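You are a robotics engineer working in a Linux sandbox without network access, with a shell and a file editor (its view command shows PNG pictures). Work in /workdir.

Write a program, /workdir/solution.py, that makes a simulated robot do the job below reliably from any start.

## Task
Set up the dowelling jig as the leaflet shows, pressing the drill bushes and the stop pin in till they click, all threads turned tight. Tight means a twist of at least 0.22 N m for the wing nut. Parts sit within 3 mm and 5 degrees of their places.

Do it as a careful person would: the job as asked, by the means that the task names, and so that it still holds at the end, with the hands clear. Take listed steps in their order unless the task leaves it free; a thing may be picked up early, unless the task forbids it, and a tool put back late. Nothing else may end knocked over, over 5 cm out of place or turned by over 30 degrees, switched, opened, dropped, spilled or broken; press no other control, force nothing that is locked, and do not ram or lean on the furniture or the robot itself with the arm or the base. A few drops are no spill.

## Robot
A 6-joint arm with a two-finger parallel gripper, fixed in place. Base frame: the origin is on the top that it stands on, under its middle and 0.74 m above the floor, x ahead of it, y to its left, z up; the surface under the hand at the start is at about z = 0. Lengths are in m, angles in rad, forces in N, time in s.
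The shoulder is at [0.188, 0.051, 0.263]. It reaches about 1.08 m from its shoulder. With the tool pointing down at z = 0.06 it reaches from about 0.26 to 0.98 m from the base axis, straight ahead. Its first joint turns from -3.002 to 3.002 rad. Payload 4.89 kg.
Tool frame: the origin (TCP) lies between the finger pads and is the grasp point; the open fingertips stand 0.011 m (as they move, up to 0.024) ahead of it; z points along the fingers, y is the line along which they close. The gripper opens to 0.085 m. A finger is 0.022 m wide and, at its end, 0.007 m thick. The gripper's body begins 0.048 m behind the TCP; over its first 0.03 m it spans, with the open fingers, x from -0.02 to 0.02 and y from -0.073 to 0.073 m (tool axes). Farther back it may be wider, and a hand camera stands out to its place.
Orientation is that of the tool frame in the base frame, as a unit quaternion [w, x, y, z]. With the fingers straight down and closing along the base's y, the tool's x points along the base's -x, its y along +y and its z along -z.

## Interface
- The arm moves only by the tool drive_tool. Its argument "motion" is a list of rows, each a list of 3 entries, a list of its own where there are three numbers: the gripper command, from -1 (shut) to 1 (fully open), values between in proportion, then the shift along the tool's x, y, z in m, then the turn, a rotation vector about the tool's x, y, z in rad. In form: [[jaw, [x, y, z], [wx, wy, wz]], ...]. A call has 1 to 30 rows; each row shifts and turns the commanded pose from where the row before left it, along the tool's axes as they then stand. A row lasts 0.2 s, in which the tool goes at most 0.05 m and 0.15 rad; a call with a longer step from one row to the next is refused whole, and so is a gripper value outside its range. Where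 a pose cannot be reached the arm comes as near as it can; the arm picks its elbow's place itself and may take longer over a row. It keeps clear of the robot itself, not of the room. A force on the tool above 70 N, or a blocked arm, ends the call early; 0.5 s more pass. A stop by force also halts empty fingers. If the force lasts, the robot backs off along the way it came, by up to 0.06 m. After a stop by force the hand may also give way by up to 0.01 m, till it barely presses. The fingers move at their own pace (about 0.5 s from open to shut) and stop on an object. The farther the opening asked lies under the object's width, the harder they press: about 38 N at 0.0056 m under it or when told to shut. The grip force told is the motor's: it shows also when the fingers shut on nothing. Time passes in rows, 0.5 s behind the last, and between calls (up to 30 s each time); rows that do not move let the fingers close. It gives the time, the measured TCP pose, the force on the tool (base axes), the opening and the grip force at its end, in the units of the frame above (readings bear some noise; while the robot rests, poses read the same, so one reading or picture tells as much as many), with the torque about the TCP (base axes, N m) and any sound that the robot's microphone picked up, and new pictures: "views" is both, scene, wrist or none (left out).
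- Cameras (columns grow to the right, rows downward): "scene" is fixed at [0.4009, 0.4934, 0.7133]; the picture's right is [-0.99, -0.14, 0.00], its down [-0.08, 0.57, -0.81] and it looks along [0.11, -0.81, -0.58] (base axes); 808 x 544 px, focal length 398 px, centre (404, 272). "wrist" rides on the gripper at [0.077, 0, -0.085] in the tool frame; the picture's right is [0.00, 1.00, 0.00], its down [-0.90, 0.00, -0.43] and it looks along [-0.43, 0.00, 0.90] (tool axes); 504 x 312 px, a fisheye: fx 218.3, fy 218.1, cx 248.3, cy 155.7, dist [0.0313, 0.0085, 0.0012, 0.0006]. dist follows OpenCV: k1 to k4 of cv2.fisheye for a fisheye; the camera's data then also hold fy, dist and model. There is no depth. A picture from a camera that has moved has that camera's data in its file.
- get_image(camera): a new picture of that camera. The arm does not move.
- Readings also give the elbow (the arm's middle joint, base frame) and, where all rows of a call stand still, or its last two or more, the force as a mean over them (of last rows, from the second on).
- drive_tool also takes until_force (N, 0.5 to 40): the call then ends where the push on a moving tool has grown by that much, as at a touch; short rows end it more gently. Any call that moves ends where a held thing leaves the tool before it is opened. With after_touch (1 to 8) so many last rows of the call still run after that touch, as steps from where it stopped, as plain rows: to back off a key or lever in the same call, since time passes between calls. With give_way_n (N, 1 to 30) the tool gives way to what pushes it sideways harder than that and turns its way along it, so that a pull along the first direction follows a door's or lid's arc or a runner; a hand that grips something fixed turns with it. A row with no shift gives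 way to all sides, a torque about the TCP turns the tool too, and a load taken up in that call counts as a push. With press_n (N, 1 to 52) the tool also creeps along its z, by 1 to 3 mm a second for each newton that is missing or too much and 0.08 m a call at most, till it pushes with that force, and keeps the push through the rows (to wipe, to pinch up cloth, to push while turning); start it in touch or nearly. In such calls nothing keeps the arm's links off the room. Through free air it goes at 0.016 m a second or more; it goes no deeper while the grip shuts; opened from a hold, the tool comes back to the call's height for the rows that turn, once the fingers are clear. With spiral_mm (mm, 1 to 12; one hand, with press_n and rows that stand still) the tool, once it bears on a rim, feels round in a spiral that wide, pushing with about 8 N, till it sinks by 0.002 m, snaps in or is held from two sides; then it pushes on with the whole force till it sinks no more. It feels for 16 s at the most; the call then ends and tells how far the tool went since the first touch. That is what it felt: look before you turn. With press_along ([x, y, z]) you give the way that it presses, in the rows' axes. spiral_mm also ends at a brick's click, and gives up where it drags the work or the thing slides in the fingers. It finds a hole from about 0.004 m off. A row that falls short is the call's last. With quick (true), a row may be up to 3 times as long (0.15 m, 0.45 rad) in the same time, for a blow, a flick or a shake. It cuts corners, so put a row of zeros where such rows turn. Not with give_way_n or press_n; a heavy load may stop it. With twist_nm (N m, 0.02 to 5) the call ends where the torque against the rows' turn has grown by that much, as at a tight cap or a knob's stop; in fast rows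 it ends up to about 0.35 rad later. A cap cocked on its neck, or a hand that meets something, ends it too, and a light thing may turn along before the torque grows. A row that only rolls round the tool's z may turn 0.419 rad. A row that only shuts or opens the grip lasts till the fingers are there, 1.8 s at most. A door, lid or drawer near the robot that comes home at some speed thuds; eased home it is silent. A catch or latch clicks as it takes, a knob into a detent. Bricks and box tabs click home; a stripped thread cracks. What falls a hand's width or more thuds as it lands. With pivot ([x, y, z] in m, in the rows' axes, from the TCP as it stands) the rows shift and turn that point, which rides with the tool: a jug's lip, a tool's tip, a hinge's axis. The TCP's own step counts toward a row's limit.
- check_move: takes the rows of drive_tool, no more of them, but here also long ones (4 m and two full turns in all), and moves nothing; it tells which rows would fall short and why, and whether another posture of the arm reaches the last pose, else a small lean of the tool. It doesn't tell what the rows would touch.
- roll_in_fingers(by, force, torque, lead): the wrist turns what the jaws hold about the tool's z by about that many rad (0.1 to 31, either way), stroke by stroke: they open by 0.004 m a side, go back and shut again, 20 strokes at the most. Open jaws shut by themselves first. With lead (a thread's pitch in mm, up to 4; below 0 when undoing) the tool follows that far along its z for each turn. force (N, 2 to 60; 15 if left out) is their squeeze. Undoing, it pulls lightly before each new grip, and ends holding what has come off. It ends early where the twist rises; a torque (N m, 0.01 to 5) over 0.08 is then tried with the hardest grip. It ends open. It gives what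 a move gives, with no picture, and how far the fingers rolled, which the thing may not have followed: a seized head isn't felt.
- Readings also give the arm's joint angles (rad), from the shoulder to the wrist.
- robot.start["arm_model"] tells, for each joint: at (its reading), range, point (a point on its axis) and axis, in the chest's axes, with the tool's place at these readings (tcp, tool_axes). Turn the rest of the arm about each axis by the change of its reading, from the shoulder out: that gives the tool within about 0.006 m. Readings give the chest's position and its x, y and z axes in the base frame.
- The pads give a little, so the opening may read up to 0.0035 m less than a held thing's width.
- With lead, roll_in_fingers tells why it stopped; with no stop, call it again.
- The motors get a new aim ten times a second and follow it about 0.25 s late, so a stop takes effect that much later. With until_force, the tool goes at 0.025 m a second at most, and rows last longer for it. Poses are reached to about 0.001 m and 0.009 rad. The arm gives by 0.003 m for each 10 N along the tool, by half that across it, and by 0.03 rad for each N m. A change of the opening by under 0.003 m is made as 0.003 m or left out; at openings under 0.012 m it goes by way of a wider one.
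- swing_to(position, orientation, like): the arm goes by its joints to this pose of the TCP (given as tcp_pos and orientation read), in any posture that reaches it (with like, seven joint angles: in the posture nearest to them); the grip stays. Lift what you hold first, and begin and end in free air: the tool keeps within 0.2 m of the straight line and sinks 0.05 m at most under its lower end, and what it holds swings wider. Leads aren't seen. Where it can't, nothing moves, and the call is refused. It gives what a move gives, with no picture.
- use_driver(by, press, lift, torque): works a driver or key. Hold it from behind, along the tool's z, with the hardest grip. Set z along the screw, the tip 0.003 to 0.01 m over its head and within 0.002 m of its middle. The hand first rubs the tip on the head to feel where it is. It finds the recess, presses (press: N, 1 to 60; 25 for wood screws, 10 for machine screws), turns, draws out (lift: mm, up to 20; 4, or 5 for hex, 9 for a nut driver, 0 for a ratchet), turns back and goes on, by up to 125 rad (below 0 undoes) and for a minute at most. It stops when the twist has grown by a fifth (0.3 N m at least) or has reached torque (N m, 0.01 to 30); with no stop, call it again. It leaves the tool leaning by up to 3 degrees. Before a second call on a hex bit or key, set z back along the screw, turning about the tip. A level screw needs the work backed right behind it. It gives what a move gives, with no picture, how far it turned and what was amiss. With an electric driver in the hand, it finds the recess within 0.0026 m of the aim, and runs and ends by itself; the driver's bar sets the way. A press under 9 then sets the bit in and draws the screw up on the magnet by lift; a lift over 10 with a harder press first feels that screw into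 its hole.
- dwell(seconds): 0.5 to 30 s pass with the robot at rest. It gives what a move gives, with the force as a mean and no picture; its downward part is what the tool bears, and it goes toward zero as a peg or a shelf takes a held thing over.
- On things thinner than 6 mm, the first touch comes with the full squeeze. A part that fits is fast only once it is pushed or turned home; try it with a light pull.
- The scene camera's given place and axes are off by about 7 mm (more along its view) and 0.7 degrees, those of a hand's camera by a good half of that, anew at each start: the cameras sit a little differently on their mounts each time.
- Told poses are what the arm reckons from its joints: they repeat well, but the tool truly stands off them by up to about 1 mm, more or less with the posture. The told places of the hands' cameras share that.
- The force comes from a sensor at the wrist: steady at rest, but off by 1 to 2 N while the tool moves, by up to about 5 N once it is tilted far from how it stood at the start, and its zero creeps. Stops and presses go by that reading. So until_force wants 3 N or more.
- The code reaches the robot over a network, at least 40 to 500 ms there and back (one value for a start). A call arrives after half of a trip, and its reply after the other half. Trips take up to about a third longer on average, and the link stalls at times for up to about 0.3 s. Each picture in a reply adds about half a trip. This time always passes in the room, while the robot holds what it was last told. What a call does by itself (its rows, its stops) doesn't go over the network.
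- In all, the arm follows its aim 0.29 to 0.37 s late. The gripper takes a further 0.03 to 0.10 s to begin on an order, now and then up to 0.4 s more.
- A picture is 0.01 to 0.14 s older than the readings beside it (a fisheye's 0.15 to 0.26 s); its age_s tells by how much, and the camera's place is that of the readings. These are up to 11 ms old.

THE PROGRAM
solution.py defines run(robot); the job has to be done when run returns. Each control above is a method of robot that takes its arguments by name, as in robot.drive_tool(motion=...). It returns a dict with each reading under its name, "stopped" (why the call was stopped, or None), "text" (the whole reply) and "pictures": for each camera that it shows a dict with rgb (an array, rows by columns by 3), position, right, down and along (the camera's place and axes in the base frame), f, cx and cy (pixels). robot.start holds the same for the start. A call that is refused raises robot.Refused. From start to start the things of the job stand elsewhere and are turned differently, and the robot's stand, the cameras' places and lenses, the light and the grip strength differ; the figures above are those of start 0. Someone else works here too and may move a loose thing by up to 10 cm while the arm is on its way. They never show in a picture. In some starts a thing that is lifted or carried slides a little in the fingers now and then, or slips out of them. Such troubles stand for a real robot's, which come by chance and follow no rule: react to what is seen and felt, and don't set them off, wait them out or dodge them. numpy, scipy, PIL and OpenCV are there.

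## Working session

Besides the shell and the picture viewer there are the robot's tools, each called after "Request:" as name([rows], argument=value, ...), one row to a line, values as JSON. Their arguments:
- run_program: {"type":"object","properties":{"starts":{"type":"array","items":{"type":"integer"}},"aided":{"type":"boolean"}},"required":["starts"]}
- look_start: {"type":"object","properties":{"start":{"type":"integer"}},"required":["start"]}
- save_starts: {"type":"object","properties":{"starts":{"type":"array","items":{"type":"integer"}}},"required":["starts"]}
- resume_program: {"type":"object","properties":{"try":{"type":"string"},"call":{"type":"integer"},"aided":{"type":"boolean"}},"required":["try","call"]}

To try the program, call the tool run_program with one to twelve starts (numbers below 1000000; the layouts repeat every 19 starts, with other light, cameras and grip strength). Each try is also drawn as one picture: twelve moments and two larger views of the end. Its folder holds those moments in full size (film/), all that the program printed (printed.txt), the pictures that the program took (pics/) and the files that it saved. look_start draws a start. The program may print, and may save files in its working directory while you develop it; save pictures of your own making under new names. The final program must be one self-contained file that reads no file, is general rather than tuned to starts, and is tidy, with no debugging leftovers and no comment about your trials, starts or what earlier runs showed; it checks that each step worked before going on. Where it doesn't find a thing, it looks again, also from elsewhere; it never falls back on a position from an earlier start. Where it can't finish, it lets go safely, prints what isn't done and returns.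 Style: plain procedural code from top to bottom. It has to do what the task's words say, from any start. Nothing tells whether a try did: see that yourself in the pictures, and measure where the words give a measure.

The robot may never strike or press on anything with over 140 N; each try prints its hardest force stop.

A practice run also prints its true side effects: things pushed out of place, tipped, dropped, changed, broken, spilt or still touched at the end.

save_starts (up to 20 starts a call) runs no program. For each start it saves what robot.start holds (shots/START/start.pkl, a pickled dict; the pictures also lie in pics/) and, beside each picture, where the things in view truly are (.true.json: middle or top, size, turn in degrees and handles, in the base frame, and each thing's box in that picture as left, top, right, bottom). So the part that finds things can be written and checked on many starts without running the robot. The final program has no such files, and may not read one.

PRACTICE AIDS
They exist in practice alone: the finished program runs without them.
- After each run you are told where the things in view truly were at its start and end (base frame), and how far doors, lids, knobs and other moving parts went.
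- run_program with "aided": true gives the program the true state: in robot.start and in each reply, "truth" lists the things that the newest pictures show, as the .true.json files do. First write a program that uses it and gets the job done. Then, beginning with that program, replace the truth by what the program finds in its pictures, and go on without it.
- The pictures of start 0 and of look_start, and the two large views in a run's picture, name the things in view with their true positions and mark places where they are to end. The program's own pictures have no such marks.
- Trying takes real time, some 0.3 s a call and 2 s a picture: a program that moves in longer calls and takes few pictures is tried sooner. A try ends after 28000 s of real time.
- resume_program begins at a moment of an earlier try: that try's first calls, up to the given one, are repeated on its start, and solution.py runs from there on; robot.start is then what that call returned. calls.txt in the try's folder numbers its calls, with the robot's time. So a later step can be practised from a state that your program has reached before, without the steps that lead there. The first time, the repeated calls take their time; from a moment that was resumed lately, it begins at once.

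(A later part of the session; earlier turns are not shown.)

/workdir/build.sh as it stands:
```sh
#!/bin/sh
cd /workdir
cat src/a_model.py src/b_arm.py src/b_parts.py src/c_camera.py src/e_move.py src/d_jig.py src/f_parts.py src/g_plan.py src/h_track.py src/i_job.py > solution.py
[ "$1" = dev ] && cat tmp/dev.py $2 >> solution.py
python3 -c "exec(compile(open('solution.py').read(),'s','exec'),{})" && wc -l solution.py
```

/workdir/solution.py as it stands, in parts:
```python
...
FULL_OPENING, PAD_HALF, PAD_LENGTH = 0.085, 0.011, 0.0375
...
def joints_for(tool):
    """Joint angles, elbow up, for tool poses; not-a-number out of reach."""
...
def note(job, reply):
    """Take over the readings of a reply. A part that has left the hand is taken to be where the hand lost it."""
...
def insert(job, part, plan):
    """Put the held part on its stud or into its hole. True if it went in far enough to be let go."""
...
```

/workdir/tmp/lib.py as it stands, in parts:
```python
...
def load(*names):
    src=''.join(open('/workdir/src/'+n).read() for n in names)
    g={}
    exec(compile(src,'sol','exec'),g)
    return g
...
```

View /workdir/runs/047_start9517/film.png

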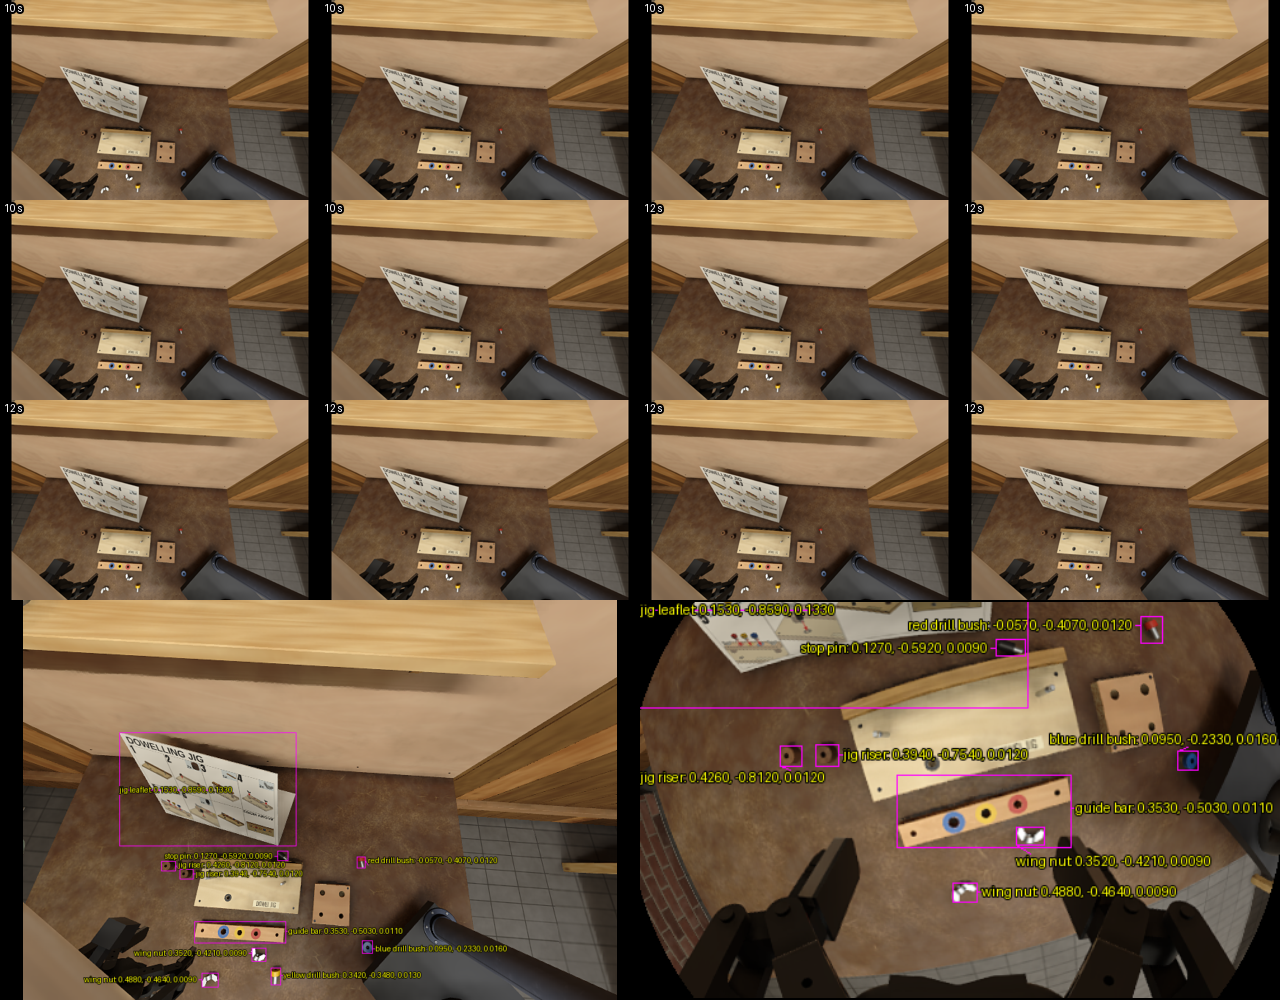

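```bash
cd /workdir && cat > tmp/postures.py <<'EOF'
import pickle, glob, numpy as np
np.set_printoptions(precision=2, suppress=True)
rows=[]
for f in glob.glob('shots/*/start.pkl'):
    s=int(f.split('/')[1]); d=pickle.load(open(f,'rb'))
    rows.append((s%19,s,np.array(d['joint angles']),np.array(d['tcp_pos'])))
for r in sorted(rows,key=lambda r:r[:2]): print(*r)
EOF
python3 tmp/postures.py
```

```text
0 0 [-1.2   0.08  0.    1.82  1.9   1.57 -1.19] [ 0.37 -0.42  0.32]
0 114 [-0.84 -0.19  0.    2.11  1.92  1.57 -0.84] [ 0.42 -0.2   0.31]
0 209 [-1.38 -0.11  0.    2.02  1.91  1.57 -1.39] [ 0.27 -0.39  0.31]
1 1 [-1.48 -0.25  0.    1.96  1.71  1.57 -1.48] [ 0.23 -0.37  0.38]
1 115 [-0.71 -0.04  0.    1.93  1.89  1.57 -0.71] [ 0.49 -0.2   0.32]
1 210 [-0.67  0.07  0.    1.96  2.03  1.57 -0.67] [ 0.52 -0.19  0.27]
2 2 [-1.37 -0.13  0.    1.95  1.82  1.57 -1.37] [ 0.28 -0.39  0.34]
2 116 [-0.47 -0.13  0.    1.92  1.8   1.57 -0.47] [ 0.5  -0.07  0.36]
2 211 [-0.35  0.    0.    1.88  1.88  1.57 -0.35] [ 0.55 -0.04  0.33]
3 3 [-0.27  0.08  0.    1.84  1.92  1.57 -0.27] [ 0.58 -0.01  0.31]
3 117 [-0.01 -0.1   0.    1.86  1.76  1.57 -0.  ] [0.5  0.13 0.37]
3 212 [-0.85 -0.02  0.    1.86  1.84  1.57 -0.85] [ 0.47 -0.26  0.34]
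4 4 [-0.3   0.01  0.    2.02  2.04  1.57 -0.3 ] [ 0.53 -0.01  0.27]
4 118 [-0.98 -0.07  0.    1.9   1.82  1.57 -0.98] [ 0.42 -0.3   0.35]
4 213 [-1.24 -0.19  0.    2.13  1.94  1.57 -1.24] [ 0.31 -0.32  0.3 ]
5 5 [-1.13  0.04  0.    1.84  1.88  1.57 -1.12] [ 0.39 -0.38  0.33]
5 119 [-1.23  0.22  0.    1.64  1.86  1.57 -1.23] [ 0.38 -0.49  0.33]
5 214 [-0.57 -0.03  0.    1.93  1.9   1.57 -0.57] [ 0.52 -0.14  0.32]
6 6 [-1.11  0.24  0.    1.54  1.78  1.57 -1.11] [ 0.44 -0.47  0.35]
6 25 [-1.78 -0.03  0.    1.85  1.82  1.57 -1.77] [ 0.1  -0.49  0.35]
6 44 [-1.   -0.    0.    1.89  1.89  1.57 -1.  ] [ 0.43 -0.32  0.32]
6 63 [-1.09 -0.1   0.    2.1   2.01  1.57 -1.09] [ 0.37 -0.3   0.28]
6 120 [-1.08 -0.15  0.    1.93  1.78  1.57 -1.08] [ 0.38 -0.31  0.36]
6 215 [-0.71  0.06  0.    1.89  1.95  1.57 -0.7 ] [ 0.52 -0.22  0.3 ]
7 7 [-1.13  0.09  0.    1.67  1.76  1.57 -1.13] [ 0.41 -0.42  0.37]
7 26 [-0.94  0.06  0.    1.88  1.94  1.57 -0.94] [ 0.46 -0.32  0.3 ]
7 45 [-0.27  0.1   0.    1.77  1.87  1.57 -0.27] [ 0.59 -0.01  0.33]
7 64 [-0.26 -0.21  0.    1.96  1.75  1.57 -0.26] [0.48 0.03 0.37]
7 83 [ 0.1  -0.31  0.    2.1   1.8   1.57  0.1 ] [0.4  0.17 0.34]
7 102 [-0.27 -0.09  0.    1.94  1.85  1.57 -0.27] [0.52 0.01 0.34]
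7 121 [-1.07 -0.01  0.    1.86  1.85  1.57 -1.07] [ 0.4  -0.35  0.34]
7 140 [-0.09  0.15  0.    1.58  1.74  1.57 -0.09] [0.62 0.09 0.38]
7 159 [ 0.09 -0.1   0.    1.92  1.82  1.57  0.09] [0.48 0.17 0.35]
7 178 [-0.68  0.12  0.    1.62  1.75  1.57 -0.68] [ 0.56 -0.23  0.37]
7 197 [-0.22 -0.14  0.    1.94  1.8   1.57 -0.22] [0.5  0.04 0.35]
7 216 [-1.26 -0.04  0.    1.94  1.9   1.57 -1.26] [ 0.32 -0.39  0.32]
7 235 [ 0.05 -0.01  0.    1.93  1.92  1.57  0.05] [0.52 0.16 0.31]
8 8 [0.01 0.06 0.   1.73 1.78 1.57 0.01] [0.57 0.14 0.36]
8 27 [-0.38 -0.04  0.    1.8   1.76  1.57 -0.38] [ 0.55 -0.05  0.37]
8 46 [-1.41  0.23  0.    1.76  1.99  1.57 -1.41] [ 0.28 -0.53  0.28]
8 122 [-0.19  0.02  0.    1.85  1.88  1.57 -0.19] [0.56 0.04 0.33]
8 217 [ 0.07 -0.27  0.    2.21  1.94  1.57  0.07] [0.4  0.16 0.29]
9 9 [ 0.27 -0.1   0.    1.93  1.82  1.57  0.27] [0.44 0.25 0.34]
9 123 [-1.09 -0.11  0.    1.94  1.83  1.57 -1.09] [ 0.38 -0.32  0.34]
9 218 [-0.14 -0.14  0.    1.98  1.83  1.57 -0.14] [0.49 0.07 0.34]
10 10 [ 0.21 -0.15  0.    2.11  1.97  1.57  0.21] [0.42 0.21 0.29]
10 124 [-0.88  0.18  0.    1.61  1.79  1.57 -0.88] [ 0.52 -0.35  0.35]
10 219 [-0.28  0.04  0.    1.72  1.76  1.57 -0.27] [ 0.58 -0.01  0.37]
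11 11 [-1.13  0.04  0.    1.76  1.8   1.57 -1.13] [ 0.39 -0.39  0.36]
11 125 [-1.11 -0.24  0.    2.17  1.94  1.57 -1.11] [ 0.34 -0.27  0.29]
11 220 [-1.04 -0.09  0.    1.87  1.78  1.57 -1.04] [ 0.4  -0.32  0.36]
12 12 [-0.34 -0.08  0.    1.89  1.81  1.57 -0.35] [ 0.53 -0.03  0.35]
12 31 [-0.12 -0.05  0.    1.95  1.9   1.57 -0.12] [0.52 0.08 0.32]
12 50 [-1.2   0.07  0.    1.7   1.76  1.57 -1.2 ] [ 0.37 -0.43  0.37]
12 126 [-1.37 -0.04  0.    1.9   1.86  1.57 -1.37] [ 0.28 -0.42  0.33]
12 221 [-0.65  0.11  0.    1.74  1.84  1.57 -0.65] [ 0.56 -0.21  0.34]
13 13 [0.02 0.21 0.   1.77 1.98 1.57 0.02] [0.6  0.14 0.28]
13 32 [-1.04  0.15  0.    1.81  1.96  1.57 -1.04] [ 0.44 -0.39  0.29]
13 127 [-1.38  0.33  0.    1.64  1.97  1.57 -1.38] [ 0.3  -0.56  0.27]
13 222 [-0.38 -0.04  0.    2.01  1.97  1.57 -0.38] [ 0.52 -0.04  0.29]
14 14 [-0.63  0.21  0.    1.61  1.82  1.57 -0.63] [ 0.6  -0.23  0.34]
14 128 [-0.58  0.09  0.    1.82  1.91  1.57 -0.58] [ 0.56 -0.17  0.31]
14 223 [-0.58 -0.31  0.    2.    1.7   1.57 -0.58] [ 0.44 -0.08  0.38]
15 15 [-1.26  0.11  0.    1.66  1.77  1.57 -1.26] [ 0.35 -0.47  0.37]
15 129 [-0.3  -0.15  0.    1.99  1.84  1.57 -0.3 ] [0.5  0.01 0.34]
15 224 [-0.74 -0.02  0.    1.96  1.95  1.57 -0.74] [ 0.49 -0.21  0.3 ]
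16 16 [-1.02 -0.11  0.    2.08  1.97  1.57 -1.02] [ 0.39 -0.28  0.29]
16 130 [-0.16  0.04  0.    1.81  1.86  1.57 -0.16] [0.57 0.05 0.33]
16 225 [-0.76  0.04  0.    1.97  2.01  1.57 -0.76] [ 0.49 -0.23  0.28]
17 17 [-1.25  0.04  0.    1.88  1.92  1.57 -1.25] [ 0.34 -0.42  0.31]
17 36 [-0.69  0.2   0.    1.8   2.    1.57 -0.69] [ 0.56 -0.24  0.28]
17 55 [-1.56  0.24  0.    1.63  1.87  1.57 -1.56] [ 0.2  -0.58  0.32]
17 131 [-1.94  0.15  0.    1.81  1.96  1.57 -1.93] [-0.   -0.54  0.29]
17 226 [-0.72  0.26  0.    1.67  1.93  1.57 -0.72] [ 0.58 -0.28  0.29]
18 18 [-1.11 -0.07  0.    2.02  1.95  1.57 -1.11] [ 0.37 -0.33  0.3 ]
18 132 [-0.03 -0.31  0.    2.05  1.75  1.57 -0.03] [0.42 0.12 0.36]
18 227 [ 0.1  -0.08  0.    2.1   2.02  1.57  0.1 ] [0.46 0.18 0.27]
```

Request:
save_starts(starts=[190017,190036,190055,190074,190093,190112,190131,190150,190169,190188,190207,190226,190245,190264,190283,190302,190321,190340,190359,9517])

```text
shots/190017: start.pkl, pics/000_scene.true.json, pics/000_wrist.true.json
shots/190036: start.pkl, pics/000_scene.true.json, pics/000_wrist.true.json
shots/190055: start.pkl, pics/000_scene.true.json, pics/000_wrist.true.json
shots/190074: start.pkl, pics/000_scene.true.json, pics/000_wrist.true.json
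shots/190093: start.pkl, pics/000_scene.true.json, pics/000_wrist.true.json
shots/190112: start.pkl, pics/000_scene.true.json, pics/000_wrist.true.json
shots/190131: start.pkl, pics/000_scene.true.json, pics/000_wrist.true.json
shots/190150: start.pkl, pics/000_scene.true.json, pics/000_wrist.true.json
shots/190169: start.pkl, pics/000_scene.true.json, pics/000_wrist.true.json
shots/190188: start.pkl, pics/000_scene.true.json, pics/000_wrist.true.json
shots/190207: start.pkl, pics/000_scene.true.json, pics/000_wrist.true.json
shots/190226: start.pkl, pics/000_scene.true.json, pics/000_wrist.true.json
shots/190245: start.pkl, pics/000_scene.true.json, pics/000_wrist.true.json
shots/190264: start.pkl, pics/000_scene.true.json, pics/000_wrist.true.json
shots/190283: start.pkl, pics/000_scene.true.json, pics/000_wrist.true.json
shots/190302: start.pkl, pics/000_scene.true.json, pics/000_wrist.true.json
shots/190321: start.pkl, pics/000_scene.true.json, pics/000_wrist.true.json
shots/190340: start.pkl, pics/000_scene.true.json, pics/000_wrist.true.json
shots/190359: start.pkl, pics/000_scene.true.json, pics/000_wrist.true.json
shots/9517: start.pkl, pics/000_scene.true.json, pics/000_wrist.true.json
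```

Request:
save_starts(starts=[190006,190025,190044,190063,190082,190101,190120,190139,190158,190177,190001,190020,190039,190058,190077,190000,190019,190038,190057,190076])

```text
shots/190006: start.pkl, pics/000_scene.true.json, pics/000_wrist.true.json
shots/190025: start.pkl, pics/000_scene.true.json, pics/000_wrist.true.json
shots/190044: start.pkl, pics/000_scene.true.json, pics/000_wrist.true.json
shots/190063: start.pkl, pics/000_scene.true.json, pics/000_wrist.true.json
shots/190082: start.pkl, pics/000_scene.true.json, pics/000_wrist.true.json
shots/190101: start.pkl, pics/000_scene.true.json, pics/000_wrist.true.json
shots/190120: start.pkl, pics/000_scene.true.json, pics/000_wrist.true.json
shots/190139: start.pkl, pics/000_scene.true.json, pics/000_wrist.true.json
shots/190158: start.pkl, pics/000_scene.true.json, pics/000_wrist.true.json
shots/190177: start.pkl, pics/000_scene.true.json, pics/000_wrist.true.json
shots/190001: start.pkl, pics/000_scene.true.json, pics/000_wrist.true.json
shots/190020: start.pkl, pics/000_scene.true.json, pics/000_wrist.true.json
shots/190039: start.pkl, pics/000_scene.true.json, pics/000_wrist.true.json
shots/190058: start.pkl, pics/000_scene.true.json, pics/000_wrist.true.json
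shots/190077: start.pkl, pics/000_scene.true.json, pics/000_wrist.true.json
shots/190000: start.pkl, pics/000_scene.true.json, pics/000_wrist.true.json
shots/190019: start.pkl, pics/000_scene.true.json, pics/000_wrist.true.json
shots/190038: start.pkl, pics/000_scene.true.json, pics/000_wrist.true.json
shots/190057: start.pkl, pics/000_scene.true.json, pics/000_wrist.true.json
shots/190076: start.pkl, pics/000_scene.true.json, pics/000_wrist.true.json
```

```bash
cd /workdir && python3 tmp/postures.py | awk '$2>9000'
```

```text
0 190000 [-1.41 -0.03  0.    1.86  1.83  1.57 -1.41] [ 0.27 -0.44  0.35]
0 190019 [-0.08 -0.26  0.    2.23  1.97  1.57 -0.08] [0.42 0.1  0.28]
0 190038 [ 0.02 -0.24  0.    1.96  1.72  1.57  0.02] [0.44 0.14 0.38]
0 190057 [ 0.06 -0.    0.    1.95  1.95  1.57  0.06] [0.51 0.16 0.3 ]
0 190076 [-1.08 -0.21  0.    1.94  1.73  1.57 -1.08] [ 0.37 -0.29  0.37]
1 190001 [-0.35 -0.11  0.    2.05  1.94  1.57 -0.36] [ 0.5  -0.02  0.3 ]
1 190020 [-0.56 -0.07  0.    2.08  2.01  1.57 -0.56] [ 0.49 -0.11  0.28]
1 190039 [ 0.07 -0.31  0.    2.11  1.8   1.57  0.07] [0.4  0.16 0.34]
1 190058 [-1.05  0.09  0.    1.7   1.78  1.57 -1.05] [ 0.44 -0.38  0.36]
1 190077 [-0.37  0.1   0.    1.86  1.96  1.57 -0.37] [ 0.58 -0.06  0.3 ]
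6 190006 [-1.02 -0.12  0.    2.02  1.9   1.57 -1.02] [ 0.39 -0.29  0.32]
6 190025 [-1.11  0.18  0.    1.67  1.85  1.57 -1.11] [ 0.42 -0.44  0.33]
6 190044 [-1.13  0.14  0.    1.69  1.84  1.57 -1.13] [ 0.41 -0.43  0.34]
6 190063 [-0.2   0.14  0.    1.7   1.84  1.57 -0.2 ] [0.61 0.02 0.34]
6 190082 [-1.78  0.05  0.    1.83  1.88  1.57 -1.78] [ 0.09 -0.51  0.33]
6 190101 [-1.83  0.28  0.    1.61  1.89  1.57 -1.83] [ 0.04 -0.6   0.3 ]
6 190120 [-1.07 -0.04  0.    1.94  1.89  1.57 -1.07] [ 0.39 -0.33  0.32]
6 190139 [-1.92  0.27  0.    1.44  1.7   1.57 -1.92] [-0.02 -0.61  0.38]
6 190158 [-1.48  0.03  0.    1.92  1.96  1.57 -1.48] [ 0.24 -0.46  0.3 ]
6 190177 [-1.37 -0.09  0.    1.87  1.78  1.57 -1.37] [ 0.28 -0.41  0.36]
17 9517 [-2.05  0.73  0.    0.52  4.39 -1.57  1.09] [-0.08 -0.55  0.46]
17 190017 [-1.9   0.17  0.    1.64  1.81  1.57 -1.9 ] [ 0.01 -0.57  0.34]
17 190036 [-1.67  0.09  0.    1.92  2.01  1.57 -1.67] [ 0.14 -0.5   0.28]
17 190055 [-1.54  0.02  0.    1.74  1.75  1.57 -1.54] [ 0.21 -0.49  0.37]
17 190074 [-1.18 -0.04  0.    1.82  1.79  1.57 -1.18] [ 0.36 -0.38  0.36]
17 190093 [-1.19  0.17  0.    1.7   1.87  1.57 -1.2 ] [ 0.39 -0.46  0.33]
17 190112 [-1.03 -0.01  0.    1.92  1.91  1.57 -1.03] [ 0.42 -0.33  0.32]
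17 190131 [-1.52  0.34  0.    1.61  1.95  1.57 -1.53] [ 0.22 -0.6   0.28]
17 190150 [-1.62  0.13  0.    1.89  2.02  1.57 -1.62] [ 0.17 -0.52  0.27]
17 190169 [-1.9   0.21  0.    1.71  1.93  1.57 -1.9 ] [ 0.01 -0.57  0.3 ]
17 190188 [-1.15  0.    0.    1.94  1.94  1.57 -1.15] [ 0.37 -0.37  0.3 ]
17 190207 [-1.43  0.2   0.    1.78  1.98  1.57 -1.43] [ 0.27 -0.52  0.28]
17 190226 [-0.58  0.03  0.    1.95  1.98  1.57 -0.58] [ 0.53 -0.15  0.29]
17 190245 [-1.26 -0.19  0.    2.05  1.85  1.57 -1.26] [ 0.31 -0.34  0.33]
17 190264 [-1.96  0.15  0.    1.62  1.77  1.57 -1.96] [-0.02 -0.56  0.36]
17 190283 [-1.56  0.16  0.    1.65  1.8   1.57 -1.56] [ 0.2  -0.55  0.35]
17 190302 [-1.25  0.03  0.    1.78  1.81  1.57 -1.25] [ 0.34 -0.43  0.35]
17 190321 [-0.03  0.18  0.    1.62  1.79  1.57 -0.03] [0.62 0.12 0.35]
17 190340 [-1.91  0.39  0.    1.48  1.87  1.57 -1.91] [-0.02 -0.64  0.3 ]
17 190359 [-0.68  0.02  0.    1.75  1.76  1.57 -0.68] [ 0.53 -0.21  0.37]
```

```bash
cd /workdir && ./build.sh && cat >> solution.py <<'EOF'


def run(robot):
    np.set_printoptions(precision=2, suppress=True)
    job = SimpleNamespace(robot=robot, held=None, clicked=False, opening=FULL_OPENING)
    r = robot.drive_tool(motion=[[1, [0,0,0],[0,0,0]]])
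    note(job, r); job.aim = job.tool
    print(r["joint angles"], joints_for(job.tool))
    try:
        r = robot.swing_to(position=r["tcp_pos"], orientation=r["orientation"], like=np.insert(joints_for(job.tool), 2, 0).tolist())
        print(r["text"])
    except robot.Refused as e:
        print("refused", e)
EOF
```

```text
1631 solution.py
```

Request:
resume_program(try="045_start9517", call=1, aided=true)

```text
start 9517: the program ran to its end; ended at 2 s after 2 calls; force stops 0; side effects: none; picture: runs/050_start9517/film.png
truly, at the start (base frame, m): jig riser middle [0.394, -0.754, 0.012], turned 169.0 degrees; jig riser middle [0.426, -0.812, 0.012], turned 90.0 degrees; guide bar middle [0.353, -0.503, 0.011], turned -44.0 degrees; red drill bush middle [-0.057, -0.407, 0.012], turned 59.0 degrees; yellow drill bush middle [0.342, -0.348, 0.013], turned 49.0 degrees; blue drill bush middle [0.095, -0.233, 0.016], turned -153.0 degrees; stop pin middle [0.127, -0.592, 0.009], turned 104.0 degrees; wing nut middle [0.352, -0.421, 0.009], turned -69.0 degrees; wing nut middle [0.488, -0.464, 0.009], turned 159.0 degrees
truly, at the end (base frame, m): jig riser middle [0.394, -0.754, 0.012], turned 169.0 degrees; jig riser middle [0.426, -0.812, 0.012], turned 90.0 degrees; guide bar middle [0.353, -0.503, 0.011], turned -44.0 degrees; red drill bush middle [-0.057, -0.407, 0.012], turned 59.0 degrees; yellow drill bush middle [0.342, -0.348, 0.013], turned 49.0 degrees; blue drill bush middle [0.095, -0.233, 0.016], turned -153.0 degrees; stop pin middle [0.127, -0.592, 0.009], turned 104.0 degrees; wing nut middle [0.352, -0.421, 0.009], turned -69.0 degrees; wing nut middle [0.488, -0.464, 0.009], turned 159.0 degrees
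[-2.053, 0.731, 0.0, 0.522, 4.393, -1.571, 1.089] [-2.05  0.15  1.37  1.52  1.57 -2.05]
refused it found no way there; nothing moved
```

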